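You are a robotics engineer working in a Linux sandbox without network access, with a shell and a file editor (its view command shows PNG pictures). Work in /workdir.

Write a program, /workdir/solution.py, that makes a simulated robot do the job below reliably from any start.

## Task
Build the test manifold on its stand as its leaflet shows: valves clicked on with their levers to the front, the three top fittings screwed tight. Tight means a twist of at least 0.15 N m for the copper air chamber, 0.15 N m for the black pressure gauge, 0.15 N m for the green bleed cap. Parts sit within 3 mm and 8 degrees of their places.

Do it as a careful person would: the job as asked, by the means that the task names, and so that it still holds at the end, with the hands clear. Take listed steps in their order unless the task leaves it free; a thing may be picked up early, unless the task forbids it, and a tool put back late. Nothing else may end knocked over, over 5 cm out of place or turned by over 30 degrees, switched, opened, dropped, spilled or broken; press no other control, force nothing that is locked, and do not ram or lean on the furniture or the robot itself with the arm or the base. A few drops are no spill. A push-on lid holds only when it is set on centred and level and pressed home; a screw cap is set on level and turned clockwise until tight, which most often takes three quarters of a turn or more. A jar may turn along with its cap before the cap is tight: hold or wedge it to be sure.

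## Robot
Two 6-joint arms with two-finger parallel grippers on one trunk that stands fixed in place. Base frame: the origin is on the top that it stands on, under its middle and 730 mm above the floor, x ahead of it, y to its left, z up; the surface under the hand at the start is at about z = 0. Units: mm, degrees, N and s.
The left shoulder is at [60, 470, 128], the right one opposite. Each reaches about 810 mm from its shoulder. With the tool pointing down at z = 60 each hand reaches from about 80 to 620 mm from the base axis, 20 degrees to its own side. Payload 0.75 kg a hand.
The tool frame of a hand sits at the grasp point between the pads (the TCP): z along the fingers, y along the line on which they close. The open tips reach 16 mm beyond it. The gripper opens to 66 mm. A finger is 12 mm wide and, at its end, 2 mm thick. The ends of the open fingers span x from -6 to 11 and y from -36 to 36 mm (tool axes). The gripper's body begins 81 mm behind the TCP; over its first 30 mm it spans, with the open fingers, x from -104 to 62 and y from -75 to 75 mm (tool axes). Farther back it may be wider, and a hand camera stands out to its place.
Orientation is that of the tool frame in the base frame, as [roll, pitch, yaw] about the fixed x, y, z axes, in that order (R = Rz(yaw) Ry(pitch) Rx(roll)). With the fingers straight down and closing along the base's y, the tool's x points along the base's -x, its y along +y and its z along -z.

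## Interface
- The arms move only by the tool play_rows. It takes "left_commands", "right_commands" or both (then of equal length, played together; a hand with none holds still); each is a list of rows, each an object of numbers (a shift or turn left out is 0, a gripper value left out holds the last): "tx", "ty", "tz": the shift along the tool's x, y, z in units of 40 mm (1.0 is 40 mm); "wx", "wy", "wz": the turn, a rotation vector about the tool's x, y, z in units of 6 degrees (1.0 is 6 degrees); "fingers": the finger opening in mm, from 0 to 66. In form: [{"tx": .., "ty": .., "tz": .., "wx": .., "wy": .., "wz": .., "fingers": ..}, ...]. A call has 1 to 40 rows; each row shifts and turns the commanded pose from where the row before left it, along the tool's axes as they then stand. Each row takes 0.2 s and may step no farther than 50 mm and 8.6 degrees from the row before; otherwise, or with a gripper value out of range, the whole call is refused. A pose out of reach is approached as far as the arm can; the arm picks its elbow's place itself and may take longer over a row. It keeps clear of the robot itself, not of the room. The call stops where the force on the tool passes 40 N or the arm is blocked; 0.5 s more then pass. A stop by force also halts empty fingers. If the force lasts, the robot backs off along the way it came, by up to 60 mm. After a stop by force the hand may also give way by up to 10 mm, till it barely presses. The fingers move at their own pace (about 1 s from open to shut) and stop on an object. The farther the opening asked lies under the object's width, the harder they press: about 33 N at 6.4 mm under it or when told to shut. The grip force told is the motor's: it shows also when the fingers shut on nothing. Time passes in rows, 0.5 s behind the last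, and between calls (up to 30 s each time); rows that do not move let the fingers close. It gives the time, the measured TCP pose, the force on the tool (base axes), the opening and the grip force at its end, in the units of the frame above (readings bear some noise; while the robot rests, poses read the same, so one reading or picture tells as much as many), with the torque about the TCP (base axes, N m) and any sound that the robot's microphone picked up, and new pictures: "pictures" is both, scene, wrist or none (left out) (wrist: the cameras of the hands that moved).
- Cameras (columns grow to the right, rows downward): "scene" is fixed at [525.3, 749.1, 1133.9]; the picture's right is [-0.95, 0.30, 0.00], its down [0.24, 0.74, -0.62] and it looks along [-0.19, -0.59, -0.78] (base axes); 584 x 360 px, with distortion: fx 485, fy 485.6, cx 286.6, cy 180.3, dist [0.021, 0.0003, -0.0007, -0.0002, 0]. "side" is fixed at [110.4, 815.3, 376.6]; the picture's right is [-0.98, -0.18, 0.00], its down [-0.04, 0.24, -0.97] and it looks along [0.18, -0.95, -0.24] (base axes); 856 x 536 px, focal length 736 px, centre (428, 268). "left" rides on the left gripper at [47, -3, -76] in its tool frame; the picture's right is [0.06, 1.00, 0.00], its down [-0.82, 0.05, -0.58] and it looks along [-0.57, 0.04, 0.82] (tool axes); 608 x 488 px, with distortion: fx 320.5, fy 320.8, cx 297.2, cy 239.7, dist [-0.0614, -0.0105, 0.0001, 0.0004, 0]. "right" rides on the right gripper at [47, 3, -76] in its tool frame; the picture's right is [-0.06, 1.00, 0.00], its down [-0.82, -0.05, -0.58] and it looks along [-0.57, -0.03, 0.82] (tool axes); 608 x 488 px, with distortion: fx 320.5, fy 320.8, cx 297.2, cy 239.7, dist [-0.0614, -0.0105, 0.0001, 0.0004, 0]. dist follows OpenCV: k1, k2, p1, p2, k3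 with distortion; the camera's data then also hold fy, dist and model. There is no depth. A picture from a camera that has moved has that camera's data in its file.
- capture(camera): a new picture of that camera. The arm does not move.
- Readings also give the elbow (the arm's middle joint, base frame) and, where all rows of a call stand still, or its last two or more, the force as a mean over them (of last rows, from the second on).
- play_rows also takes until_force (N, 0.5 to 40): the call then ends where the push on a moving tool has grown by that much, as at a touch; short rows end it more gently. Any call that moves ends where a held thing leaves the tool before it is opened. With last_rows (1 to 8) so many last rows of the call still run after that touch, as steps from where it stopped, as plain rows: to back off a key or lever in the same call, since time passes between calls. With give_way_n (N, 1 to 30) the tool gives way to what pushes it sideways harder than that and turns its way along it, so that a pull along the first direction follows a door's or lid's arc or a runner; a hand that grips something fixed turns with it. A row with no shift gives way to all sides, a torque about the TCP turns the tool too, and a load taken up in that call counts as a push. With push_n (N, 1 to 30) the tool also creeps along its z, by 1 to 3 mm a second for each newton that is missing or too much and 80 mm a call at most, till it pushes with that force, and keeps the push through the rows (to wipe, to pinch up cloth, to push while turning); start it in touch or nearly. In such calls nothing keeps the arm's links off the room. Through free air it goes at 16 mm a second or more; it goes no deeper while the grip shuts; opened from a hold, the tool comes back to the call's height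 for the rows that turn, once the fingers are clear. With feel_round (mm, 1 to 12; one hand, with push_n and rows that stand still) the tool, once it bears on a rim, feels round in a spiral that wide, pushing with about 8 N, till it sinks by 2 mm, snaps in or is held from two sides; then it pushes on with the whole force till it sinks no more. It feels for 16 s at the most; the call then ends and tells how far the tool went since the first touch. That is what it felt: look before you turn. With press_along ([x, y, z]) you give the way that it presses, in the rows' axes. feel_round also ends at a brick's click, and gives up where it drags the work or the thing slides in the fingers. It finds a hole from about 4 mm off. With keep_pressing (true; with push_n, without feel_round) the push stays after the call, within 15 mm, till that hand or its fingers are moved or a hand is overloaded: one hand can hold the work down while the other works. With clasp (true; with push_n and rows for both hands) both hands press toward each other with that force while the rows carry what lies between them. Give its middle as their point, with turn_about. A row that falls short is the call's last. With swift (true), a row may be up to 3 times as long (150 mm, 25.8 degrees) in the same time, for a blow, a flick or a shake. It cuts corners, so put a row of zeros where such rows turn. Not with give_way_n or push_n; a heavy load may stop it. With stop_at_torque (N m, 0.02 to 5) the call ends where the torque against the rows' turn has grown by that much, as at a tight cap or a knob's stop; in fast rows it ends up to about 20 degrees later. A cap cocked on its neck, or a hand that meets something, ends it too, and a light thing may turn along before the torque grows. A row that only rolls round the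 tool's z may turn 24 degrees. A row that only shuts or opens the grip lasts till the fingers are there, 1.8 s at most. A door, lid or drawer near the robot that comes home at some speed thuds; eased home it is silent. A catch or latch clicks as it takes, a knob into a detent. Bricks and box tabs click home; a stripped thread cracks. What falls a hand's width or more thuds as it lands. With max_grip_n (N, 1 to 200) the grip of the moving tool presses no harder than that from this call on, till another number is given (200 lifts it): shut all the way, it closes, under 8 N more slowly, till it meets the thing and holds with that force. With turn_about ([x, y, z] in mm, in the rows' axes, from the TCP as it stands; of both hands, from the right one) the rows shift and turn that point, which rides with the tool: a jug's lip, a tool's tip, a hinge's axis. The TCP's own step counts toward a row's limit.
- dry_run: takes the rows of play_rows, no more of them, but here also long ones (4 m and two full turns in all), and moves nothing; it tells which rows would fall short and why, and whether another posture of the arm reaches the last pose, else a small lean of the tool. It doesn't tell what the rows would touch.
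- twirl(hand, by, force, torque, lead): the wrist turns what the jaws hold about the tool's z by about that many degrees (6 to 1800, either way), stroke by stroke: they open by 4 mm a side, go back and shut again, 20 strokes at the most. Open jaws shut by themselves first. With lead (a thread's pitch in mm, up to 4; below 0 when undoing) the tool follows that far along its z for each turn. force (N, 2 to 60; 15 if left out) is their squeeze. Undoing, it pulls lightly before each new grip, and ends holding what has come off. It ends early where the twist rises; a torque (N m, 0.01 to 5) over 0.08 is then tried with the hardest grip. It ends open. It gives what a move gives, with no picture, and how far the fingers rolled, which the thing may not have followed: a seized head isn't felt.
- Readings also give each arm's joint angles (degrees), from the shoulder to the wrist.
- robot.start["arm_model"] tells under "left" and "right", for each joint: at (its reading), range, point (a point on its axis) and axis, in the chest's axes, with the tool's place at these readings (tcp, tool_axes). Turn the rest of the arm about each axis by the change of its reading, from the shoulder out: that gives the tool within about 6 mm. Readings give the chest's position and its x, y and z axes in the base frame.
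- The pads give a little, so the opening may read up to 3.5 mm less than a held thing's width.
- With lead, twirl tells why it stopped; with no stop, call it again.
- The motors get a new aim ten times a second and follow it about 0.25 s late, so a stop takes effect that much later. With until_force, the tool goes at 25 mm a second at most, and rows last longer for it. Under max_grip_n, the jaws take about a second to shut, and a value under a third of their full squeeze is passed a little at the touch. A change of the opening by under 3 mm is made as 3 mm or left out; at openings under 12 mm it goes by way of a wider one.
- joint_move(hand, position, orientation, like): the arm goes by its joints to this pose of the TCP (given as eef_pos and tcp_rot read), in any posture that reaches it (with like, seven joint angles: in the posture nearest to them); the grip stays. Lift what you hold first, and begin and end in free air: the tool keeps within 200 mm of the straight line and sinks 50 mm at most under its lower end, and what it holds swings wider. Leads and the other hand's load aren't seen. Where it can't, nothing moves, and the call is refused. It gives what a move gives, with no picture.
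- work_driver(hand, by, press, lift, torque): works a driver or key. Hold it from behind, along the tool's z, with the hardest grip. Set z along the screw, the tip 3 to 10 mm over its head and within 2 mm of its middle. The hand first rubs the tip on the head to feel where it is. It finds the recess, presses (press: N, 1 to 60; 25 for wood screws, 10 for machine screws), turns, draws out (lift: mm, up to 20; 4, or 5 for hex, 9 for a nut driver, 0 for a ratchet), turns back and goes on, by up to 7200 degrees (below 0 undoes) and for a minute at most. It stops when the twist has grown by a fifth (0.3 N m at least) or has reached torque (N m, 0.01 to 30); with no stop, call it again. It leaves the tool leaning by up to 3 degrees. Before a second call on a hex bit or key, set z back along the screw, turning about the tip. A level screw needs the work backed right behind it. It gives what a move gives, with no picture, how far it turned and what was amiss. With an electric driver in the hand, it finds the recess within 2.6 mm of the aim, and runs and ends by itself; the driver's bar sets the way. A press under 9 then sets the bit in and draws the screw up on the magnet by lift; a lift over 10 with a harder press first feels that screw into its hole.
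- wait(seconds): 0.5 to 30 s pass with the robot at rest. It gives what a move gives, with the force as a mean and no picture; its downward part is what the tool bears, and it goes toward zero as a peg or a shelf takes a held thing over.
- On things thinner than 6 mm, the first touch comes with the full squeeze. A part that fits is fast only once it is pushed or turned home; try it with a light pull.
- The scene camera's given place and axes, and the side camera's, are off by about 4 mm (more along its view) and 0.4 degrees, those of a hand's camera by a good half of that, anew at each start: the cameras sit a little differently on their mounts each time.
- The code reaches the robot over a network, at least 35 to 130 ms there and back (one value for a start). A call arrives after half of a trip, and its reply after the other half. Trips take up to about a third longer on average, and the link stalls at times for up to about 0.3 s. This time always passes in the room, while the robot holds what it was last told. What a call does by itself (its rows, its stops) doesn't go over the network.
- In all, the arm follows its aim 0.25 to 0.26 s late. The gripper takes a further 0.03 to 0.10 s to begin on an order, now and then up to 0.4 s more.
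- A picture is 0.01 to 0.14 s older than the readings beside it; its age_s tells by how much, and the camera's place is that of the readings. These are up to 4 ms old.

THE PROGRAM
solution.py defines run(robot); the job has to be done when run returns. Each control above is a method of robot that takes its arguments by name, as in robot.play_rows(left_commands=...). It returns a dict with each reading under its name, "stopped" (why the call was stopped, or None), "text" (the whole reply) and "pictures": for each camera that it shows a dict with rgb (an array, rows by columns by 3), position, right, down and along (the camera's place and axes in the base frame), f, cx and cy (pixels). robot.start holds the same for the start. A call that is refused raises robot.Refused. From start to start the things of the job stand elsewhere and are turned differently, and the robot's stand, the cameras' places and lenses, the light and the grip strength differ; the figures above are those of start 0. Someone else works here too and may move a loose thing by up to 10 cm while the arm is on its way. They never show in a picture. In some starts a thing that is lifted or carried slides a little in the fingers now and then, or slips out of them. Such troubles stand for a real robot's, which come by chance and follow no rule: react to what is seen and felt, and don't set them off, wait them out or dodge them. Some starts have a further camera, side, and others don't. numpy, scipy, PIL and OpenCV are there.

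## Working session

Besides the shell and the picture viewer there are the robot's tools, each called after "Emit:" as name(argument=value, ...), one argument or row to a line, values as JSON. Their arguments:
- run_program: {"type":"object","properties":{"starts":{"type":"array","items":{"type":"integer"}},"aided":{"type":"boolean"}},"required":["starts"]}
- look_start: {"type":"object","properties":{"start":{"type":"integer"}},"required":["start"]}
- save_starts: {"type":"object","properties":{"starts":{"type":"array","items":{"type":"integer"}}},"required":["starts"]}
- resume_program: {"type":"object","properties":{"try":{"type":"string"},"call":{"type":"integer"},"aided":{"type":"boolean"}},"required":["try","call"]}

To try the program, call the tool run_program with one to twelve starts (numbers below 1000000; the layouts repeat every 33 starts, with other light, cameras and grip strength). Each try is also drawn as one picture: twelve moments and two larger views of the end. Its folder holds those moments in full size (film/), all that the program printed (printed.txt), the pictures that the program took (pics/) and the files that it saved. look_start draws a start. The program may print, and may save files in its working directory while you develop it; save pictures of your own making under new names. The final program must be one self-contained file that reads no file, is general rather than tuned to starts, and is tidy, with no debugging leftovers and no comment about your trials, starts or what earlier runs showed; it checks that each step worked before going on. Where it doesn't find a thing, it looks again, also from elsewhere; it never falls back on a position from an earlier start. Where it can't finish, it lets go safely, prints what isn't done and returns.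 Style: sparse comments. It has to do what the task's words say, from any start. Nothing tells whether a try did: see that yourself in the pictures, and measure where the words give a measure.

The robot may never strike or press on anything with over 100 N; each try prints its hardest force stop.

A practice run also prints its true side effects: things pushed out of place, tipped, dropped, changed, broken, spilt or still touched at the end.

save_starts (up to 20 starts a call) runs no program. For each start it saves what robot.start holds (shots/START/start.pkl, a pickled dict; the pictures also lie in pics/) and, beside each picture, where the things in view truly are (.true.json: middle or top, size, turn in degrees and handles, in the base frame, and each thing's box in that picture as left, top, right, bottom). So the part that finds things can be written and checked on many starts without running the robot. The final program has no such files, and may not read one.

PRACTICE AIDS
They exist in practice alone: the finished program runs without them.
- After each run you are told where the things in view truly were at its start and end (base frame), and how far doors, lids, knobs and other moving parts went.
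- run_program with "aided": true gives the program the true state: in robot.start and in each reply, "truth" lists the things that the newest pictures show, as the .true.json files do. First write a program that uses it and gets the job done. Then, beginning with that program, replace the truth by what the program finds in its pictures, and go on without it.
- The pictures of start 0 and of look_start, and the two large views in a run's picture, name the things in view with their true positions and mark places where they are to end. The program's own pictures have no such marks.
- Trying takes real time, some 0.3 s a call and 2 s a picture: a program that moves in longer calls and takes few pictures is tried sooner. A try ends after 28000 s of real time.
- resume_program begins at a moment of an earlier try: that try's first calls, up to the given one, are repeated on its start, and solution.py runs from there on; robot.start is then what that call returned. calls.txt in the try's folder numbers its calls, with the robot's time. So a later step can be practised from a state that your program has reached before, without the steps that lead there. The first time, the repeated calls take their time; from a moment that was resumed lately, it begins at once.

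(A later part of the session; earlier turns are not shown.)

```bash
cd /workdir; cat src/h_world.py src/i_room.py
```

```text
# ---------------------------------------------------------------- what is known

ARM_DOUBT = np.r_[1.0, 0.3, 0.3, 3.0, 2.5, 3.0, 5, 5, 3, [0.7] * 3, [0.25] * 3]
WOBBLE = spread(0.45, 0.12)
MODEL_ERROR = spread(0.2, 0.3)
NUDGED = spread(6, 6, 2, 8, 8, 12)


def carry(R, origin, point):
    """Takes a twist about origin, in axes R, to the same about point in base axes."""
    return np.block([[R, np.radians(np.cross(R.T, point - origin)).T], [np.zeros((3, 3)), R]])


class Thing:
    def __init__(self, name, kinds, slot):
        self.name, self.sort, self.slot = name, name.split()[0], slice(slot, slot + 6)
        self.free_kind = kinds[self.sort]
        self.held_kind = kinds.get('held ' + self.sort, self.free_kind)
        self.round = self.sort in ('pipe', 'sleeve') + FITTINGS
        spins = turns(24) if self.round else (0, 180) if self.sort == 'header' else (0,)
        flips = (0, 180) if self.sort in ('pipe', 'sleeve') else (0,)
        self.symmetries = np.array([frame(rz(a) @ rx(b)) for a in spins for b in flips])
        self.local, self.holder, self.seated = None, None, False
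        self.width, self.gap, self.last_seen = 0.0, 0.0, None

    @property
    def kind(self):
        return self.free_kind if self.holder is None else self.held_kind

    @property
    def pose(self):
        return self.local if self.holder is None else self.holder.pose @ self.local


class World:
    """A Kalman filter over both arms' errors and all things' poses, fed by the hand cameras."""

    def __init__(self, robot):
        self.robot, self.kinds = robot, make_kinds()
        self.arms = {side: Arm(robot, side) for side in SHOULDER}
        self.slots = {'left': 0, 'right': 21}
        names = ['stand', 'pipe 1', 'pipe 2', 'pipe 3', 'header', 'red', 'yellow', 'blue',
                 'chamber', 'gauge', 'cap', 'sleeve 1', 'sleeve 2']
        self.things = {name: Thing(name, self.kinds, 42 + 6 * k) for k, name in enumerate(names)}
        self.stand = self.things['stand']
        self.cov = np.zeros((42 + 6 * len(names),) * 2)
        self.wood, self.last_q, self.boards, self.table = {}, {}, [], None
        self.left, self.right = self.arms['left'], self.arms['right']
        self.left.mate, self.right.mate = self.right, self.left
        for side, arm in self.arms.items():
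            k = self.slots[side]
            self.cov[k:k + 15, k:k + 15] = np.diag(ARM_DOUBT ** 2)
            self.cov[k + 15:k + 21, k + 15:k + 21] = WOBBLE
            self.last_q[side] = arm.q
            self.find_mount(arm, robot.start['pictures'][side])
        self.put(self.stand, frame(None, (340, -145, 0)), spread(30, 45, 0.01, 0.01, 0.01, 2))

    def find_mount(self, arm, shot):
        """Where the camera sits on the hand, from the fingers' edges."""
        photo, shape = Photo(shot), Shape()
        self.wood[arm.side] = photo.wood
        photo.pose = inv(arm.pose) @ photo.told
        for k in (1, -1):
            shift = k * arm.gap / 2 * EY - photo.pose[:3, 3]
            shape.block(FINGER * (1, k, 1) + shift, DARK).rod(3, 26, 15, HIDDEN, (20, 0, -53) + shift, k * EY)
            shape.block(corners((-25, 24), (3 * k, 26 * k), (-75, -46)) + shift, HIDDEN)
        T, shape = frame(None, photo.pose[:3, 3]), shape.done()
        fit = max((Fit(shape, [photo], shifted(T, d), T, spread(2.3, 0.25), (14, 14, 10, 8, 6, 4, 3, 3))
                   for d in [np.zeros(3), *4.5 * sphere_points(12)]), key=Fit.worth)
        trace('mount', arm.side, fit)
        arm.mount = T @ inv(fit.pose) @ photo.pose

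    def known(self):
        return [thing for thing in self.things.values() if thing.local is not None]

    def lost(self):
        return [thing for thing in self.things.values() if thing.local is None]

    @property
    def obstacles(self):
        return FIXTURES if self.table is None else self.table.solids

    def lose(self, thing):
        thing.last_seen, thing.seated = thing.pose[:3, 3] * (1, 1, 0), False
        self.put(thing, None, spread(0))

    def put(self, thing, local, cov, holder=None, ties=None):
        """Gives a thing a new place; ties tell how that place moves with the other unknowns."""
        thing.local, thing.holder = local, holder
        ties = np.zeros((6, len(self.cov))) if ties is None else ties
        shared = ties @ self.cov
        self.cov[thing.slot], self.cov[:, thing.slot] = shared, shared.T
        self.cov[thing.slot, thing.slot] = shared @ ties.T + cov

    def put_on_stand(self, thing, pose, cov):
        ties = np.zeros((6, len(self.cov)))
        ties[:, self.stand.slot] = carry(np.eye(3), self.stand.pose[:3, 3], pose[:3, 3])
        self.put(thing, pose, cov, ties=ties)

    def put_down(self, thing, cov):
        self.put(thing, thing.pose, cov, ties=self.tool_rates(thing.holder, thing.holder.q, thing.pose[:3, 3]))

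    def loosen(self, thing, cov):
        self.cov[thing.slot, thing.slot] += cov

    def tool_rates(self, arm, q, point):
        T, axes, points = chain(arm.side, q + arm.offsets)
        A, k = np.zeros((6, len(self.cov))), self.slots[arm.side]
        A[:, k:k + 6] = np.vstack([np.radians(np.cross(axes, point - points - arm.base)).T, axes.T])
        A[:3, k + 6:k + 9] = np.eye(3)
        A[:, k + 15:k + 21] = carry(np.eye(3), T[:3, 3], point)
        return A

    def rates(self, photo, thing):
        """How the thing's pose, seen from the photo's camera, moves with each unknown."""
        arm, point = photo.arm, thing.pose[:3, 3]
        A, k = -self.tool_rates(arm, photo.q, point), self.slots[arm.side]
        A[:, k + 9:k + 15] = -carry(arm.pose_at(photo.q)[:3, :3], photo.pose[:3, 3], point)
        if thing.holder is None:
            A[:, thing.slot] = np.eye(6)
        else:
            A += self.tool_rates(thing.holder, thing.holder.q, point)
            A[:, thing.slot] = carry(thing.holder.pose[:3, :3], point, point)
        return A

    def correct(self, step):
        for side, arm in self.arms.items():
            d = step[self.slots[side]:]
            arm.offsets, arm.base, arm.wobble = arm.offsets + d[:6], arm.base + d[6:9], arm.wobble + d[15:21]
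            arm.mount = moved(arm.mount, d[9:15])
        for thing in self.known():
            thing.local = moved(thing.local, step[thing.slot])

    def fade(self, arm, q):
        """The part of an arm's error that no model holds fades as the arm moves away."""
        keep = math.exp(-norm(q - self.last_q[arm.side]) / 25)
        s = slice(self.slots[arm.side] + 15, self.slots[arm.side] + 21)
        arm.wobble, self.last_q[arm.side] = arm.wobble * keep, q
        self.cov[s] *= keep
        self.cov[:, s] *= keep
        self.cov[s, s] += (1 - keep ** 2) * WOBBLE

    def develop(self, arm, shot):
        photo = Photo(shot, level=self.wood[arm.side])
        other = arm.mate
        photo.arm, photo.q, photo.gap = arm, arm.q, arm.gap
        photo.beside = other.q, other.gap
        self.fade(other, other.q)
        self.recall(photo)
        for shape, T in photo.screens[:2]:
            photo.blank_out(shape, T, photo.map)
        photo.left = photo.map.copy()
        if not any(thing.holder is other for thing in self.known()):
            for shape, T in photo.screens[2:]:
                photo.blank_out(shape, T, photo.left)
        return photo

    def recall(self, photo):
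        self.fade(photo.arm, photo.q)
        self.aim(photo)

    def aim(self, photo):
        """Sets the photo's camera, and the hands that hide things from it, by the present estimate."""
        own, far = photo.arm.pose_at(photo.q), photo.arm.mate.pose_at(photo.beside[0])
        photo.pose = own @ photo.arm.mount
        photo.screens = [(shape, T @ frame(None, k * gap / 2 * EY)) for T, gap in ((own, photo.gap), (far, photo.beside[1]))
                         for k, shape in FINGER_SCREENS.items()] + [(HAND_SCREEN, far)]

    def around(self, thing, T):
        scene = [(t.kind.shape, t.pose) for t in self.known() if t is not thing] + self.boards
        return [(shape, U) for shape, U in scene if norm(U[:3, 3] - T[:3, 3]) < 150 + shape.radius]

    def in_view(self, photo, thing):
        """The share of a thing that a photo should show."""
        cloud = thing.kind.skin
        X = apply(inv(photo.pose) @ thing.pose, cloud[::1 + len(cloud) // 60])
        shown = (X[:, 2] > 25) & photo.within(photo.to_pixels(X))
        if shown.any():
            shown &= photo.cast(photo.screens + self.around(thing, thing.pose), unit(X))[0] > np.linalg.norm(X, axis=1) - 3
        return float(shown.mean())

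    def measure(self, photo, thing, leeway=0 * EYE6):
        """Fits the thing in the photo, near to where it is expected."""
        A, kind, mean = self.rates(photo, thing), thing.kind, thing.pose
        cov = A @ self.cov @ A.T + A[:, thing.slot] @ leeway @ A[:, thing.slot].T + MODEL_ERROR
        doubt = math.sqrt(np.trace(cov[:3, :3]) + np.trace(cov[3:, 3:]) * (kind.shape.radius / 100) ** 2)
        pixels = doubt * photo.f[0] / max(norm(mean[:3, 3] - photo.pose[:3, 3]), 100)
        starts = [mean]
        if pixels > 7:
            poses = moved(mean, draws(cov, 2000 if pixels > 30 else 400))
            near = np.linalg.inv(np.linalg.inv(cov) + np.linalg.inv(spread(8, 8)))
            starts = [polish(kind, [photo], poses[kind.evidence(photo, poses)[0].argmax()], near)[0], mean]
        reaches, others = (10, 7, 5, 4, 3, 3) if pixels > 3.5 else (5, 4, 3, 3), self.around(thing, mean)
        best = max((Fit(kind.shape, [photo], T, mean, cov, reaches, others) for T in starts), key=Fit.worth)
        axis = best.pose[:3, 2]
        steps = int(min(4, math.sqrt(axis @ cov[3:, 3:] @ axis) / 2.4)) * (thing.sort in VALVES)
        spun = [moved(best.pose, np.r_[0, 0, 0, 6 * k * axis]) for k in range(-steps, steps + 1) if k]
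        return max([best] + [Fit(kind.shape, [photo], T, mean, cov, (7, 5, 4, 3), others) for T in spun], key=Fit.worth)

    def absorb(self, photo, thing, fit):
        blunt = np.linalg.inv(np.eye(6) + fit.info @ MODEL_ERROR)
        info, pull = blunt @ fit.info, blunt @ fit.pull
        camera, total = photo.pose, np.zeros(len(self.cov))
        for _ in range(3):
            back = camera @ inv(photo.pose)
            A = np.kron(np.eye(2), back[:3, :3]) @ self.rates(photo, thing)
            gain = self.cov @ A.T @ np.linalg.inv(np.eye(6) + info @ A @ self.cov @ A.T)
            step = gain @ (pull - info @ (twist_from(fit.pose, back @ thing.pose) - A @ total))
            self.correct(step - total)
            self.aim(photo)
            total = step
        self.cov -= gain @ info @ A @ self.cov
        self.cov = (self.cov + self.cov.T) / 2

    def observe(self, photo, thing, leeways=()):
        """Takes in what the photo shows of the thing; False if it is not there, None if out of sight."""
        if self.in_view(photo, thing) < 0.2:
            return None
        fit, taken = self.measure(photo, thing), 0 * EYE6
        for leeway in leeways:
            if fit.share < 0.8 or fit.surprise > 3:
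                wider = self.measure(photo, thing, leeway)
                if wider.worth() > 1.25 * fit.worth() + 2 or (fit.surprise > 4 and wider.worth() > 0.9 * fit.worth()):
                    fit, taken = wider, leeway
        trace('observe', thing.name + '*' * bool(taken.any()), fit)
        if fit.points < 12:
            return None
        if fit.share < (0.38 if thing.sort == 'sleeve' else 0.45) or fit.surprise > 6:
            return False
        self.loosen(thing, taken)
        self.absorb(photo, thing, fit)
        return True

    def check_loose(self, photo):
        """Gives up the places of loose parts that the photo shows to be gone."""
        for thing in self.known():
            if thing is not self.stand and thing.holder is None and not thing.seated:
                score, seen = thing.kind.evidence(photo, thing.pose[None])
                if score[0] < 0.3 * seen[0] and self.in_view(photo, thing) > 0.7 \
                        and self.observe(photo, thing, [NUDGED]) is False:
                    trace('gone', thing.name)
                    self.lose(thing)

    def calibrate(self, photos):
        """Fixes the stand and each arm's errors, beginning with the clearest picture."""
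        for arm in self.right, self.left:
            def clearness(photo):
                self.recall(photo)
                return self.measure(photo, self.stand).worth() if self.in_view(photo, self.stand) > 0.6 else 0

            for photo in sorted((photo for photo in photos if photo.arm is arm), key=clearness, reverse=True):
                self.recall(photo)
                self.observe(photo, self.stand)

    def refine(self, photos, things):
        for photo in photos:
            self.recall(photo)
            for thing in things:
                self.observe(photo, thing)

    def judge(self, thing, photos, T):
        kind = thing.kind
        views = sorted(photos, key=lambda photo: -kind.evidence(photo, T[None])[1][0])[:4]
        fit = Fit(kind.shape, views, T, T, spread(6, 15), (7, 5, 4, 3, 3), self.around(thing, T))
        score, seen = evidence(kind, photos, fit.pose[None])[:, 0]
        fit.paint, fit.merit = score / max(seen, 1), score * fit.share ** 0.5
        trace('find', thing.name, fit)
        return fit

    def find(self, thing, photos, cells):
        """Searches the photos for a thing whose place is not known."""
        kind, fits = thing.kind, []
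        for part, count in ((cells & ~self.table.on_stand, 4), (cells & self.table.on_stand, 2)):
            fits += [self.judge(thing, photos, T) for T, _ in candidates(kind, photos, ground_of(part), 2 * count)[:count]]
        if not fits:
            return False
        twins = max(fits, key=lambda fit: fit.merit).pose @ kind.twins[1:]
        for k in np.argsort(-evidence(kind, photos, twins)[0])[:3 if len(twins) > 8 else 1]:
            fits.append(self.judge(thing, photos, polish(kind, photos, twins[k], spread(2, 6), (1, 0.5))[0]))
        best = max(fits, key=lambda fit: fit.merit * (fit.paint > 0.4 and fit.share > 0.5))
        trace('best', thing.name, best)
        if best.paint <= 0.4 or best.share <= 0.5:
            return False
        self.put(thing, best.pose, 4 * np.linalg.inv(best.info + np.linalg.inv(spread(3, 8))) + spread(1.5, 2))
        return True

    def chart(self, photos):
        """Maps the table, and finds the boards and the pipes in their cups."""
        for photo in photos:
            self.recall(photo)
        self.table = Table(photos, self.stand)
        pipes = [thing for thing in self.lost() if thing.sort == 'pipe']
        for board in BOARDS:
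            T = find_board(photos, *board)
            if T is not None:
                self.boards.append((board_shape(*board[1:]), T))
                for pipe, (x, y) in zip(pipes, board[3]):
                    if self.judge(pipe, photos, T @ frame(None, (x, y, 62))).paint > 0.3:
                        self.put(pipe, T @ frame(None, (x, y, 62)), spread(2, 2, 0.4, 1, 1, 1))

    def find_lost(self, photos):
        """Searches the photos for all that has no known place."""
        lost = self.lost()
        for photo in photos:
            self.recall(photo)
        for thing in self.known():
            self.explain(thing, photos)
        cells = ndimage.binary_dilation(carve(photos)[0][..., :4].any(2), np.ones((3, 3))) & self.table.open
        for thing in lost:
            if self.find(thing, photos, cells):
                self.explain(thing, photos)
        self.table.account_for([(thing.kind.shape, thing.pose) for thing in self.known()])
        self.refine(photos, [thing for thing in lost if thing.local is not None])

    def explain(self, thing, photos):
        if thing is not self.stand:
            for photo in photos:
                photo.blank_out(thing.kind.shape, thing.pose, photo.left)


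def trace(*a):
    pass

# ---------------------------------------------------------------- keeping clear

FINGER_BLOCKS = [FINGER, corners((-25, 24), (3, 26), (-75, -46))]


def hand_beads():
    """Balls that cover a hand: their middles, their radii and how they move with the opening."""
    fine, coarse = skin(FINGER, 3.5), np.vstack([skin(block, 9) for block in FINGER_BLOCKS])
    finger = np.vstack([FINGER, fine[fine[:, 2] > -14], coarse[coarse[:, 2] <= -14]])
    body = np.vstack([skin(corners(*block), 16) for block in HAND_BLOCKS])
    wrist = np.outer(np.arange(-230, -139, 22), EZ)
    radius = np.clip(-finger[:, 2] / 20, 0, 3)
    return (np.vstack([finger, finger * (1, -1, 1), body, wrist]),
            np.r_[radius, radius, [5] * len(body), [44] * len(wrist)],
            np.repeat([0.5, -0.5, 0], [len(finger), len(finger), len(body) + len(wrist)]))


BEADS, BEAD_RADII, BEAD_SLIDE = hand_beads()
FINGER_SOLIDS = {k: solid([block * (1, k, 1) for block in FINGER_BLOCKS]) for k in (1, -1)}
LINK = Shape().rod(-40, 340, 42, HIDDEN).done()
LINK_MARKS = np.linspace(0, 1, 9)[:, None]


def hand_points(gap):
    return BEADS + np.outer(BEAD_SLIDE * gap, EY)


def hand_solids(T, gap):
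    return [(HAND_SCREEN, T)] + [(shape, T @ frame(None, k * gap / 2 * EY)) for k, shape in FINGER_SOLIDS.items()]


def arm_solids(arm, q, gap):
    joints = chain(arm.side, q + arm.offsets)[2][1:4] + arm.base
    links = [(LINK, frame(rotv(swing(EZ, b - a)), a)) for a, b in zip(joints, joints[1:])]
    return hand_solids(arm.pose_at(q), gap) + links


class Room:
    """What one arm has to keep clear of."""

    def __init__(self, world, arm, without=(), beside=None):
        self.arm, mate = arm, arm.mate
        things = [t for t in world.known() if t not in without and t.holder is not arm]
        self.solids = [(t.kind.shape, t.pose) for t in things] + world.boards + world.obstacles
        self.solids += arm_solids(mate, mate.q, mate.gap) if beside is None else beside
        self.load = next((apply(t.local, t.kind.skin) for t in world.known() if t.holder is arm and t not in without),
                         np.zeros((0, 3)))

    def gaps(self, path, gap, limit=30.0):
        arm, hand = self.arm, np.vstack([hand_points(gap), self.load])
        radii = np.r_[BEAD_RADII, np.zeros(len(self.load)), [45] * 14]
        X = []
        for q in path:
            shoulder, elbow, wrist = chain(arm.side, q + arm.offsets)[2][1:4] + arm.base
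            X.append(np.vstack([apply(arm.pose_at(q), hand), elbow + LINK_MARKS * (wrist - elbow),
                                elbow + LINK_MARKS[:5] * (shoulder - elbow)]))
        X = np.array(X)
        return np.minimum(clearance(self.solids, X, radii, limit), (X[..., 2] - radii).min(1))

    def passable(self, a, b, gap, ends, margin):
        """Whether a straight joint move keeps the margin, which may shrink to that of the way's two ends."""
        n = 1 + int(np.abs((b - a) * (9, 9, 7, 4, 4, 2)).sum() / 22)
        path = a + np.outer(np.arange(1, n + 1) / n, b - a)
        tools = np.array([forward(self.arm.side, q)[:3, 3] for q in path])
        need = np.min([np.full(n, margin)] + [own + 0.1 * np.linalg.norm(tools - at, axis=1) for at, own in ends], 0) - 1
        order = np.argsort(np.arange(n) * 0.618034 % 1)
        return all((self.gaps(path[i], gap, margin + 1) >= need[i]).all() for i in np.split(order, [3, 9, 20, 40]) if len(i))

    def lifted(self, q, far):
        """A posture near q, most often higher and nearer to the shoulder."""
        arm = self.arm
        T = arm.pose_at(q)
        way = RNG.normal(0, 0.5, 3) + 0.8 * EZ - 0.3 * T[:3, 2] + 0.3 * unit(SHOULDER[arm.side] - T[:3, 3])
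        found = arm.joints_for(shifted(T, way * RNG.uniform(0.3, 1) * far), 2)
        return found if found is not None and np.abs(found - q).max() < 70 else q - RNG.uniform(0, far / 8) * EYE6[1]

    def route(self, goal, gap):
        """Stops for a free way from where the arm is to the goal, or None."""
        start = self.arm.q
        ends = [(forward(self.arm.side, q)[:3, 3], own) for q, own in zip((start, goal), self.gaps([start, goal], gap))]
        for margin, tries in ((22, 70), (12, 120), (7, 200)):
            def free(a, b):
                return self.passable(a, b, gap, ends, margin)

            if free(start, goal):
                return [goal]
            trees = [[start]], [[goal]]
            for k in range(tries):
                own, other = trees[k % 2], trees[1 - k % 2]
                stem = own[RNG.integers(len(own)) if k % 4 > 1 else 0]
                q = self.lifted(stem[-1], min(70 + 4 * k, RNG.uniform(80, 260)))
                if slack(q) > 0 and free(stem[-1], q):
                    own.append(stem + [q])
                    for limb in other[:1] + sorted(other[1:], key=lambda limb: limb[-1][1])[:3]:
                        if free(q, limb[-1]):
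                            stops = (own[-1] + limb[::-1])[::1 - 2 * (k % 2)]
                            for j in range(len(stops) - 2, 0, -1):
                                if free(stops[j - 1], stops[j + 1]):
                                    del stops[j]
                            return stops[1:]
        return None
```

```bash
cd /workdir; cat src/j_plan.py src/k_hands.py
```

```text
# ---------------------------------------------------------------- planning grasps

PAD = vec(2.0, 0, 8)
BACK, LIFT, SPARE, HOVER = 55.0, 45.0, 6.0, 14.0
THREAD, LEAD = 4.0, 1.35
ALONG_TUBE = frame(ry(90), (0, 0, 2))
# round stretches to take a part by: their axis, their radius, and places along it with a cost each
VALVE_GRIPS = [(np.eye(4), 13.3, [(25, 0), (-25, 0)]), (np.eye(4), 15.9, [(-2, 0)])]
GRIPS = {
    'red': VALVE_GRIPS, 'yellow': VALVE_GRIPS, 'blue': VALVE_GRIPS,
    'pipe': [(np.eye(4), 7.6, [(33, 0), (-33, 0), (10, 0.1), (-10, 0.1)])],
    'sleeve': [(np.eye(4), 16.8, [(15, 0), (-15, 0)])],
    'header': [(ALONG_TUBE, 12.8, [(0, 0), (40, 1), (-40, 1)]), (np.eye(4), 13.1, [(-23, 0.2)])],
    'chamber': [(np.eye(4), 13.1, [(16, 0), (-6, 0.1)])],
    'gauge': [(np.eye(4), 24.7, [(9.5, 0)]), (np.eye(4), 11.2, [(-12, 0.4)])],
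    'cap': [(np.eye(4), 15.1, [(10, 0), (7, 0.1)]), (np.eye(4), 11.1, [(-8, 0.2)])],
}
MEETING_PLACES = [(215, 0, 215), (215, 90, 200), (215, -90, 200), (300, 130, 230), (180, 0, 300), (300, 60, 380)]


class Grasp:
    """A pose of the tool in a part's frame."""

    def __init__(self, pose, width, cost=0.0, key=None, axis=EZ):
        self.pose, self.width, self.cost, self.key, self.axis = pose, width, cost, key, axis
        self.opening = min(66.0, width + 2 * SPARE)


def backed(T, far):
    return shifted(T, -far * T[:3, 2])


def list_grasps(thing):
    found, shape = [], thing.free_kind.shape
    for axis, radius, places in GRIPS[thing.sort]:
        hand = np.vstack([hand_points(2 * radius + 2.5), hand_points(2 * radius + 2 * SPARE)])
        radii = np.r_[BEAD_RADII * (BEADS[:, 2] < -45), BEAD_RADII + 2.5]
        for (place, cost), lean, depth in itertools.product(places, range(-165, 181, 15), (0, 3.5)):
            if depth and radius > 10:
                continue
            key = (radius, place, lean, depth)
            poses = [axis @ frame(R, place * EZ - R @ (PAD + depth * EZ))
                     for R in (rz(turn) @ ry(lean) @ DOWN for turn in turns(24))]
            X = np.array([apply(T, hand) for T in poses[:1 if thing.round else 24]])
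            gaps = clearance([(shape, np.eye(4))], X, radii, 2.0)
            found += [Grasp(T, 2 * radius, cost + depth / 10, key if thing.round else key + (k,), axis[:3, 2])
                      for k, T in enumerate(poses) if gaps[0 if thing.round else k] > 0]
    return found


def strain_of(q):
    """A cost for postures near the joints' limits."""
    return max(0.0, 1 - slack(q) / 20) ** 2 + 0.15 * (q[3] / 90) ** 2 + 0.05 * (q[5] / 150) ** 4


class Planner:
    """Chooses the grasps by which a part gets from where it is to a goal, with handovers if need be."""

    def __init__(self, world, thing, goal, barred=(), more=()):
        self.world, self.thing, self.goal, self.barred = world, thing, goal, barred
        thing.free_kind.grasps = self.grasps = getattr(thing.free_kind, 'grasps', None) or list_grasps(thing)
        self.rooms = {arm: Room(world, arm, [thing], beside=[]) for arm in world.arms.values()}
        self.seats, self.onwards, self.finals, self.more = {}, {}, {}, more

    def seat(self, arm, grasp):
        """The cost of setting the part in with this grasp, and the part's pose for that."""
        if grasp.key is None or (arm, grasp.key) not in self.seats:
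            self.seats[arm, grasp.key] = self.goal.best_way(self.rooms[arm], grasp)
        return self.seats[arm, grasp.key]

    def final_grasps(self, arm):
        if arm not in self.finals:
            costs = [(grasp.cost + self.seat(arm, grasp)[0], grasp) for grasp in self.grasps]
            self.finals[arm] = sorted((pair for pair in costs if pair[0] < 10), key=lambda pair: pair[0])
        return self.finals[arm]

    def elbow_room(self, hold, grasp):
        """The gap between a hand that holds the part and one that comes to take it."""
        points = hand_points(grasp.opening)
        gap = 30.0
        for width, far, away in ((hold.width, 0, 0), (hold.opening, 0, 0), (hold.width, 25, 0), (hold.opening, 0, 25)):
            X = apply(backed(grasp.pose, far), hand_points(grasp.width) if width > hold.width else points)
            gap = min(gap, clearance(hand_solids(backed(hold.pose, away), width), X, 1.6 * BEAD_RADII, 12.0))
            if gap < 3:
                break
        return gap

    def meeting(self, giver, hold, grasp):
        """The cost of the best pose in the air for a handover, and that pose of the part."""
        taker, a, b = giver.mate, hold.pose[:3, 2], grasp.pose[:3, 2]
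        level = rotv(swing(a - b, EY if giver.side == 'right' else -EY))
        ways = [rz(yaw) @ rx(tip) @ ry(roll) @ level for yaw in (0, 25, -25) for tip in (0, 30, -30) for roll in turns(12)]
        ways = [R for R in ways if max(R[2] @ a, R[2] @ b) < 0.2]
        for k, place in enumerate(MEETING_PLACES):
            options = []
            for R in ways:
                T = frame(R, place - R @ grasp.pose[:3, 3])
                first = giver.joints_for(T @ hold.pose, 8)
                second = None if first is None else taker.joints_for(T @ grasp.pose, 8)
                if second is not None:
                    options.append((0.1 * k + strain_of(first) + strain_of(second), T, first, second))
            for cost, T, first, second in sorted(options, key=lambda option: option[0])[:6]:
                lines = [arm.line(backed(T @ g.pose, BACK), T @ g.pose, 4) for arm, g in ((giver, hold), (taker, grasp))]
                if None in lines:
                    continue
                points = apply(T, self.thing.kind.skin)
                if min(self.rooms[giver].gaps(lines[0][::2], 66).min(), self.rooms[taker].gaps(lines[1][::2], 66).min(),
                       clearance(self.rooms[giver].solids, points), points[:, 2].min() - 40) > 20:
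                    return cost, T
        return np.inf, None

    def onward(self, arm, hold, passes, bound=10.0):
        """The cheapest way on from a hold: its cost, and the other hand's grasp and the meeting if it is needed."""
        best = (self.seat(arm, hold)[0], None, None)
        if passes == 0 or best[0] < 1:
            return best
        options = self.final_grasps(arm.mate)
        if passes > 1 and self.final_grasps(arm):
            floor, upright = 1 + self.final_grasps(arm)[0][0], hold.pose[:3, 2]
            options = options + [(floor + g.cost + 0.3 * abs(g.pose[2, 2]) + 0.1 * (1 + g.pose[:3, 2] @ upright), g)
                                 for g in self.grasps[::2] if abs(g.pose[2, 2]) < 0.6 and g.pose[:3, 2] @ upright < 0.1]
            options.sort(key=lambda pair: pair[0])
        tried = 0
        for floor, grasp in options:
            if 1 + floor + 0.15 >= min(best[0], bound) or tried > 8:
                break
            if (arm.mate, grasp.key) in self.barred or grasp.pose[:3, 2] @ hold.pose[:3, 2] > 0.5:
                continue
            gap = self.elbow_room(hold, grasp)
            if gap < 3:
                continue
            cost = 1 + grasp.cost + 0.7 * (1 - gap / 12) ** 2
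            rest = self.onward_cached(arm.mate, grasp, passes - 1)
            if cost + rest + 0.15 < min(best[0], bound):
                tried += 1
                extra, T = self.meeting(arm, hold, grasp)
                if cost + rest + extra < best[0]:
                    best = (cost + rest + extra, grasp, T)
        return best

    def onward_cached(self, arm, grasp, passes):
        if (arm, grasp.key, passes) not in self.onwards:
            self.onwards[arm, grasp.key, passes] = self.onward(arm, grasp, passes)[0]
        return self.onwards[arm, grasp.key, passes]

    def reach_in(self, arm, grasp):
        """The cost of taking the part up from where it lies with this grasp, and the opening to come with."""
        T, room = self.thing.pose @ grasp.pose, Room(self.world, arm, [self.thing], list(self.more))
        lines = arm.line(backed(T, BACK), T, 3), arm.line(T, shifted(T, LIFT * EZ), 3)
        if None in lines:
            return np.inf, None
        for opening in (grasp.opening, grasp.width + SPARE):
            gap = room.gaps(lines[0][-1:], opening, 10.0)[0]
            if gap > 1.5:
                gap = min(gap, room.gaps(lines[0][:-1] + lines[1][1:], opening, 10.0).min())
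            if gap > 1.5:
                above = [q for q in (arm.joints_for(shifted(backed(T, BACK), z * EZ)) for z in (0, 40, 80)) if q is not None]
                cost = 0.8 * (1 - min(gap, 8) / 8) ** 2 + 0.6 * (1 - max(0, room.gaps(above, opening).min()) / 30) ** 2
                return cost + 0.4 * (opening < grasp.opening), opening
        return np.inf, None

    def pick(self):
        """The best first grasp: its whole cost, the arm, the grasp and the opening."""
        options, pose = [], self.thing.pose
        floors = {arm: min([pair[0] for pair in self.final_grasps(arm)[:1]] + [10]) for arm in self.rooms}
        for grasp in self.grasps:
            T = pose @ grasp.pose
            lean = angle(T[:3, 2], -EZ)
            for arm in self.rooms if lean < 80 else ():
                q = None if (arm, grasp.key) in self.barred else arm.joints_for(T, 3)
                if q is not None:
                    cost = grasp.cost + (lean / 60) ** 2 + 0.5 * (T[2, 1] / 0.5) ** 2 + strain_of(q)
                    floor = min(self.seat(arm, grasp)[0], 1.15 + floors[arm.mate], 2.3 + floors[arm])
                    options.append((cost + floor, cost, arm, grasp))
        best = (10.0, None, None, None)
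        for floor, cost, arm, grasp in sorted(options, key=lambda option: option[0]):
            if floor >= best[0] - 0.1:
                break
            if cost + self.onwards.get((arm, grasp.key, 2), 0) < best[0]:
                extra, opening = self.reach_in(arm, grasp)
                if floor + extra < best[0] and cost + extra + self.onward_cached(arm, grasp, 2) < best[0]:
                    best = (cost + extra + self.onward_cached(arm, grasp, 2), arm, grasp, opening)
        return best


class Goal:
    """Where a part is to sit, and how far over that it starts to go in."""

    def __init__(self, thing, anchor, place, variants, entry=0.0, lean=60.0):
        self.thing, self.anchor, self.place, self.variants = thing, anchor, place, variants
        self.entry, self.lean = entry, lean
        self.threaded, self.clicks = (entry > 0 and thing.sort in sorts for sorts in (FITTINGS, VALVES))

    @property
    def pose(self):
        return self.anchor.pose @ self.place

    def nearest(self):
        """The variant to which the part's present pose is nearest."""
        R = self.pose[:3, :3].T @ self.thing.pose[:3, :3]
        return self.variants[(self.variants[:, :3, :3] * R).sum((1, 2)).argmax()]

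    def error(self):
        """How far the part is beside and above its place, and by how much it is turned."""
        twist = twist_from(self.pose @ self.nearest(), self.thing.pose)
        return norm(twist[:2]), twist[2], norm(twist[3:5] if self.thing.round else twist[3:])

    def turned(self, T, by):
        """A tool pose turned clockwise about the seat's line."""
        return turned(T, -by * EZ, self.pose[:3, 3])

    def sweep(self, room, T, opening, step=15):
        """How far back and how far on the hand is free to turn about the seat's line."""
        arm, ends = room.arm, []
        for sign in (-1, 1):
            path = [arm.joints_for(T)]
            while len(path) * step < 300:
                q = arm.joints_for(shifted(self.turned(T, sign * step * len(path)), 1.5 * EZ), 4)
                if q is None or np.abs(q - path[-1]).max() > 3 * step or room.gaps([q], opening, 10.0)[0] < 3:
                    break
                path.append(q)
            ends.append(sign * step * (len(path) - 1))
        return ends

    def best_way(self, room, grasp):
        """The cost of setting the part in with this grasp, and the variant for that."""
        arm, options = room.arm, []
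        for variant in self.variants[(self.variants[:, 2, :3] @ grasp.pose[:3, 2]) < -math.cos(math.radians(1.65 * self.lean))]:
            T = self.pose @ variant @ grasp.pose
            ends = [arm.joints_for(shifted(T, rise * EZ), 4) for rise in (-3, self.entry + HOVER)]
            if ends[0] is not None and ends[1] is not None:
                cost = (angle(T[:3, 2], -EZ) / self.lean) ** 2 + strain_of(ends[0]) + strain_of(ends[1])
                options.append((cost + 0.7 * (self.clicks and grasp.width > 30), variant))
        best = (np.inf, None)
        for cost, variant in sorted(options, key=lambda option: option[0])[:6 if self.threaded else None]:
            if cost > best[0] - 0.05:
                break
            T = self.pose @ variant @ grasp.pose
            lines = arm.line(T, shifted(T, (self.entry + HOVER) * EZ), 3), arm.line(T, backed(T, 35), 3)
            gap = 0 if None in lines else room.gaps(lines[0][::2] + lines[1][1:], grasp.opening, 10.0).min()
            cost += 0.8 * (1 - gap / 10) ** 2
            if gap > 2 and cost < best[0] and self.threaded:
                low, high = self.sweep(room, shifted(T, THREAD * EZ), grasp.opening, 20)
                cost += np.inf if high - low < 40 else 50 / (high - low) + 0.3 * (high < 40) + 2 * (grasp.width < 24)
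            if gap > 2 and cost < best[0]:
                best = (cost, variant)
        return best

# ---------------------------------------------------------------- handling

PARK = {'left': frame(rz(-30) @ DOWN, (230, 340, 270)), 'right': frame(rz(30) @ DOWN, (230, -400, 270))}
SIGHT = unit(vec(-1, 0, 1))
SEARCH_SPOTS = corners((160, 330, 490), (-460, -280, -100, 80, 240), (0,))
FOAM_GRIP = 4


def play_in_fingers(local, amount):
    """How a held part may have slid, swung and rolled."""
    A = carry(np.eye(3), PAD, local[:3, 3])
    roll = np.r_[0, 0, 0, 3 * local[:3, 2]]
    return (A @ spread(1, 0.1, 1, 0.4, 2.5, 0.4) @ A.T + np.outer(roll, roll)) * amount ** 2


class Hands:
    """Moves, looks, grasps and handovers, each of them checked."""

    def __init__(self, world):
        self.world, self.barred = world, set()

    def load(self, arm):
        return next((thing for thing in self.world.known() if thing.holder is arm), None)

    def check(self, arm):
        thing, stopped = self.load(arm), arm.stopped
        if thing is not None and (stopped or arm.gap < thing.gap - 4):
            arm.wait_for_fingers()
            thing.gap = arm.gap
            if arm.gap < 9:
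                self.world.lose(thing)
                raise Trouble(f'the {thing.name} slipped out')
        if stopped:
            raise Trouble(f'the {arm.side} arm was stopped: {stopped}')

    def go(self, arm, q, fingers=None):
        if q is None:
            raise Trouble('out of reach')
        stops = [q] if np.abs(q - arm.q).max() < 1 else Room(self.world, arm).route(q, max(arm.gap, fingers or 0))
        if stops is None:
            raise Trouble('no free way')
        arm.play([stop for stop in stops for _ in range(3)][:-2], fingers=fingers, step=45 if self.load(arm) is None else 30)
        self.check(arm)

    def park(self, arm):
        if apart(arm.pose, PARK[arm.side])[0] > 25:
            self.go(arm, arm.joints_for(PARK[arm.side]))

    def slide(self, arm, T, step=15):
        path = arm.line(arm.pose, T)
        if path is None:
            raise Trouble('out of reach')
        arm.play(path[1:], step=step)
        self.check(arm)

    def settle(self, arm, T, tolerance, step=10):
        """Slides to a pose and corrects what is left; raises if something is in the way."""
        self.slide(arm, T, step)
        for _ in range(3):
            if max(apart(arm.pose, T)) < tolerance or apart(arm.pose, T)[0] > 9:
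                break
            self.slide(arm, T, 8)
        if apart(arm.pose, T)[0] > 4:
            raise Trouble(f'the {arm.side} hand met something')

    def retreat(self, arm, way, far):
        """Slides along a direction, as far as the arm's reach allows."""
        for share in (1, 0.7, 0.45, 0.25):
            T = shifted(arm.pose, share * far * way)
            if arm.line(arm.pose, T, 1) is not None:
                return self.slide(arm, T, 10)

    def withdraw(self, arm):
        """Brings a hand out of a tight place after a step has failed."""
        arm.ease()
        if self.load(arm) is None and arm.grip > 1.5 and arm.gap > 5:
            arm.fingers(max(arm.gap + 2 * SPARE, 40 if arm.gap > 20 else 0))
        for _ in range(3):
            if Room(self.world, arm).gaps([arm.q], arm.gap)[0] > 12:
                break
            if self.load(arm) is None:
                return self.retreat(arm, -arm.pose[:3, 2], BACK)
            self.retreat(arm, EZ, 35)

    # looking

    def snap(self, arm):
        reply = arm.send([arm.aim], picture=True)
        return self.world.develop(arm, reply['pictures'][arm.side])

    def view(self, point, sights, far=230, slope=65):
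        """A photo of a point by a free hand, from a side that is not yet among the sights."""
        options = []
        for arm in self.world.arms.values():
            for yaw, tip, more in itertools.product(turns(12), (-40, -20, 0, 20, 35), (0, 60, 140)):
                R = rz(yaw) @ ry(tip) @ DOWN
                sight = R @ SIGHT
                T = frame(R, point - (far + more) * sight - R @ arm.mount[:3, 3])
                q = None if self.load(arm) is not None or T[2, 3] < 135 else arm.joints_for(T, 6)
                if q is not None:
                    cost = strain_of(q) + np.abs(q - arm.q).sum() / 500 + more / 130 + abs(45 + tip - slope) / 50
                    cost += RNG.uniform(0, 0.2) + 2 * sum(max(0, 1 - angle(sight, old) / 55) for old in sights)
                    options.append((cost, arm, q, sight, far + more))
        for _, arm, q, sight, reach in sorted(options, key=lambda option: option[0])[:80]:
            parked = arm_solids(arm.mate, arm.mate.joints_for(PARK[arm.mate.side]), 66)
            room = Room(self.world, arm, [self.load(arm.mate)], parked if self.load(arm.mate) is None else None)
            if room.gaps([q], 66)[0] > 25 and clearance(room.solids, point - np.outer(np.arange(70, reach, 15), sight)) > 12:
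                if self.load(arm.mate) is None:
                    self.park(arm.mate)
                self.go(arm, q, 66)
                sights.append(sight)
                return self.snap(arm)
        raise Trouble('no place to look from')

    def sight(self, photo, thing):
        """Measures a loose part, along with the stand if that is in the picture."""
        self.world.observe(photo, self.world.stand)
        seen = self.world.observe(photo, thing, [NUDGED])
        trace('photo', photo, 'sight')
        return seen

    def confirm(self, thing, slope=65):
        """Looks at a part from other sides; gives up its place if it is not there."""
        sights = []
        if not any(self.sight(self.view(thing.pose[:3, 3], sights, 190, slope), thing) for _ in range(2)):
            self.world.lose(thing)
            raise Trouble(f'the {thing.name} is not where it was')

    def search(self, thing, patience=99):
        """Looks for what is lost, beginning where this part was last seen."""
        world, spots = self.world, list(SEARCH_SPOTS)
        if thing.last_seen is None:
            spots = [spot for spot in world.table.unexplained() if spot[1] < 320] + spots
        else:
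            spots = [thing.last_seen] + sorted(spots, key=lambda spot: norm(spot - thing.last_seen))
        for spot in spots[:patience]:
            photos, sights = [], []
            with contextlib.suppress(Trouble):
                for _ in range(3 if spot is spots[0] else 2):
                    photos.append(self.view(spot + 20 * EZ, sights, 280))
                    world.observe(photos[-1], world.stand)
                    world.check_loose(photos[-1])
            if photos:
                world.find_lost(photos)
                for photo in photos:
                    trace('photo', photo, 'search')
            if thing.local is not None:
                return

    def see_load(self, thing, photo, slight=0.6):
        """Measures how a held part sits in the fingers."""
        self.world.loosen(thing, play_in_fingers(thing.local, slight))
        seen = self.world.observe(photo, thing, [play_in_fingers(thing.local, amount) for amount in (4, 14)])
        trace('photo', photo, 'load')
        return seen

    # grasping

    def take_hold(self, arm, thing, grasp):
        foam = thing.sort == 'sleeve'
        arm.fingers(0, max_grip_n=FOAM_GRIP if foam else 200)
        arm.wait_for_fingers()
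        trace('grip', thing.name, grasp.width, arm.gap, arm.grip)
        if not grasp.width - (14 if foam else 7) < arm.gap < grasp.width + 5:
            self.barred.add((arm, grasp.key))
            raise Trouble(f'the {thing.name} was missed')
        local = inv(arm.pose) @ thing.pose
        middle = apply(local, apply(grasp.pose, PAD))
        axis = local[:3, :3] @ grasp.axis
        local = shifted(turned(local, swing(axis, axis * (1, 0, 1)), middle), -middle[1] * EY)
        if thing.round:
            local[:3, 0], local[:3, 1] = np.cross(EY, local[:3, 2]), EY
        self.world.put(thing, local, play_in_fingers(local, 1.6) + spread(0.4, 1), arm)
        thing.width, thing.gap, thing.seated = grasp.width, arm.gap, False

    def take(self, arm, thing, grasp, opening, still_free=lambda: True):
        """Closes a hand on a part that rests somewhere."""
        world = self.world
        for again in (False, True):
            self.park(arm.mate)
            T = thing.pose @ grasp.pose
            far = next((far for far in (BACK, 45) if arm.joints_for(backed(T, far), 1) is not None), 35)
            self.go(arm, arm.joints_for(backed(T, far)), opening)
            photo, lost = self.snap(arm), len(world.lost())
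            world.loosen(thing, spread(0.5, 1))
            if self.sight(photo, thing) or again:
                break
            self.confirm(thing)
        world.check_loose(photo)
        if len(world.lost()) > lost or not still_free():
            raise Trouble('things have moved')
        T = thing.pose @ grasp.pose
        self.settle(arm, backed(T, 30), 2.0, 15)
        self.settle(arm, T, 1.2)
        self.take_hold(arm, thing, grasp)

    def hand_over(self, giver, thing, grasp, meeting):
        taker, hold = giver.mate, thing.local
        self.park(taker)
        self.go(giver, giver.joints_for(meeting @ inv(thing.local)))
        self.see_load(thing, self.snap(giver))
        self.go(taker, taker.joints_for(backed(thing.pose @ grasp.pose, BACK)), grasp.opening)
        seen = self.see_load(thing, self.snap(taker))
        if apart(hold, thing.local)[0] > 5 or apart(hold, thing.local)[1] > 12:
            raise Trouble(f'the {thing.name} has slid in the fingers')
        self.settle(taker, backed(thing.pose @ grasp.pose, 32), 2.0, 15)
        if not self.see_load(thing, self.snap(taker)) and not seen:
            self.barred.add((taker, grasp.key))
            raise Trouble(f'the {thing.name} is not seen in the hand')
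        self.settle(taker, backed(thing.pose @ grasp.pose, 28), 2.0)
        self.settle(taker, thing.pose @ grasp.pose, 1.2, 8)
        opening = thing.width + 2 * SPARE
        self.take_hold(taker, thing, grasp)
        giver.fingers(opening)
        self.retreat(giver, -giver.pose[:3, 2], BACK)
        self.check(taker)
        self.see_load(thing, self.snap(giver))
        self.see_load(thing, self.snap(taker))

    def fetch(self, goal):
        """Gets the goal's part into a hand that can set it in; gives the variant for that."""
        thing = goal.thing
        planner = Planner(self.world, thing, goal, self.barred)
        if thing.holder is None:
            cost, arm, grasp, opening = planner.pick()
            trace('pick', thing.name, cost, arm and arm.side, grasp and grasp.key)
            if arm is None:
                self.barred.clear()
                raise Cramped(f'there is no way to take the {thing.name}')
            self.take(arm, thing, grasp, opening, lambda: planner.reach_in(arm, grasp)[1] is not None)
            self.retreat(arm, EZ, LIFT)
        self.see_load(thing, self.snap(thing.holder))
        for passes in (2, 2, 1, 0):
            arm, hold = thing.holder, Grasp(inv(thing.local), thing.width)
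            cost, grasp, meeting = planner.onward(arm, hold, passes)
            trace('onward', cost, grasp and grasp.key, hold.pose[:3, 3], hold.pose[:3, 2])
            if cost == np.inf:
                break
            if grasp is None:
                return planner.seat(arm, hold)[1]
            self.hand_over(arm, thing, grasp, meeting)
        raise Cramped(f'there is no way to bring the {thing.name}')

    def take_in_place(self, goal):
        """Takes hold of a part that is in its seat but not yet home; gives its variant."""
        thing = goal.thing
        planner = Planner(self.world, thing, goal)
        options = [(cost, arm, grasp) for arm in planner.rooms for cost, grasp in planner.final_grasps(arm)]
        if not options:
            raise Trouble(f'there is no way to take the {thing.name}')
        _, arm, grasp = min(options, key=lambda option: option[0])
        thing.local = thing.local @ inv(goal.nearest()) @ goal.best_way(planner.rooms[arm], grasp)[1]
        self.take(arm, thing, grasp, grasp.opening)
        return goal.nearest()
```

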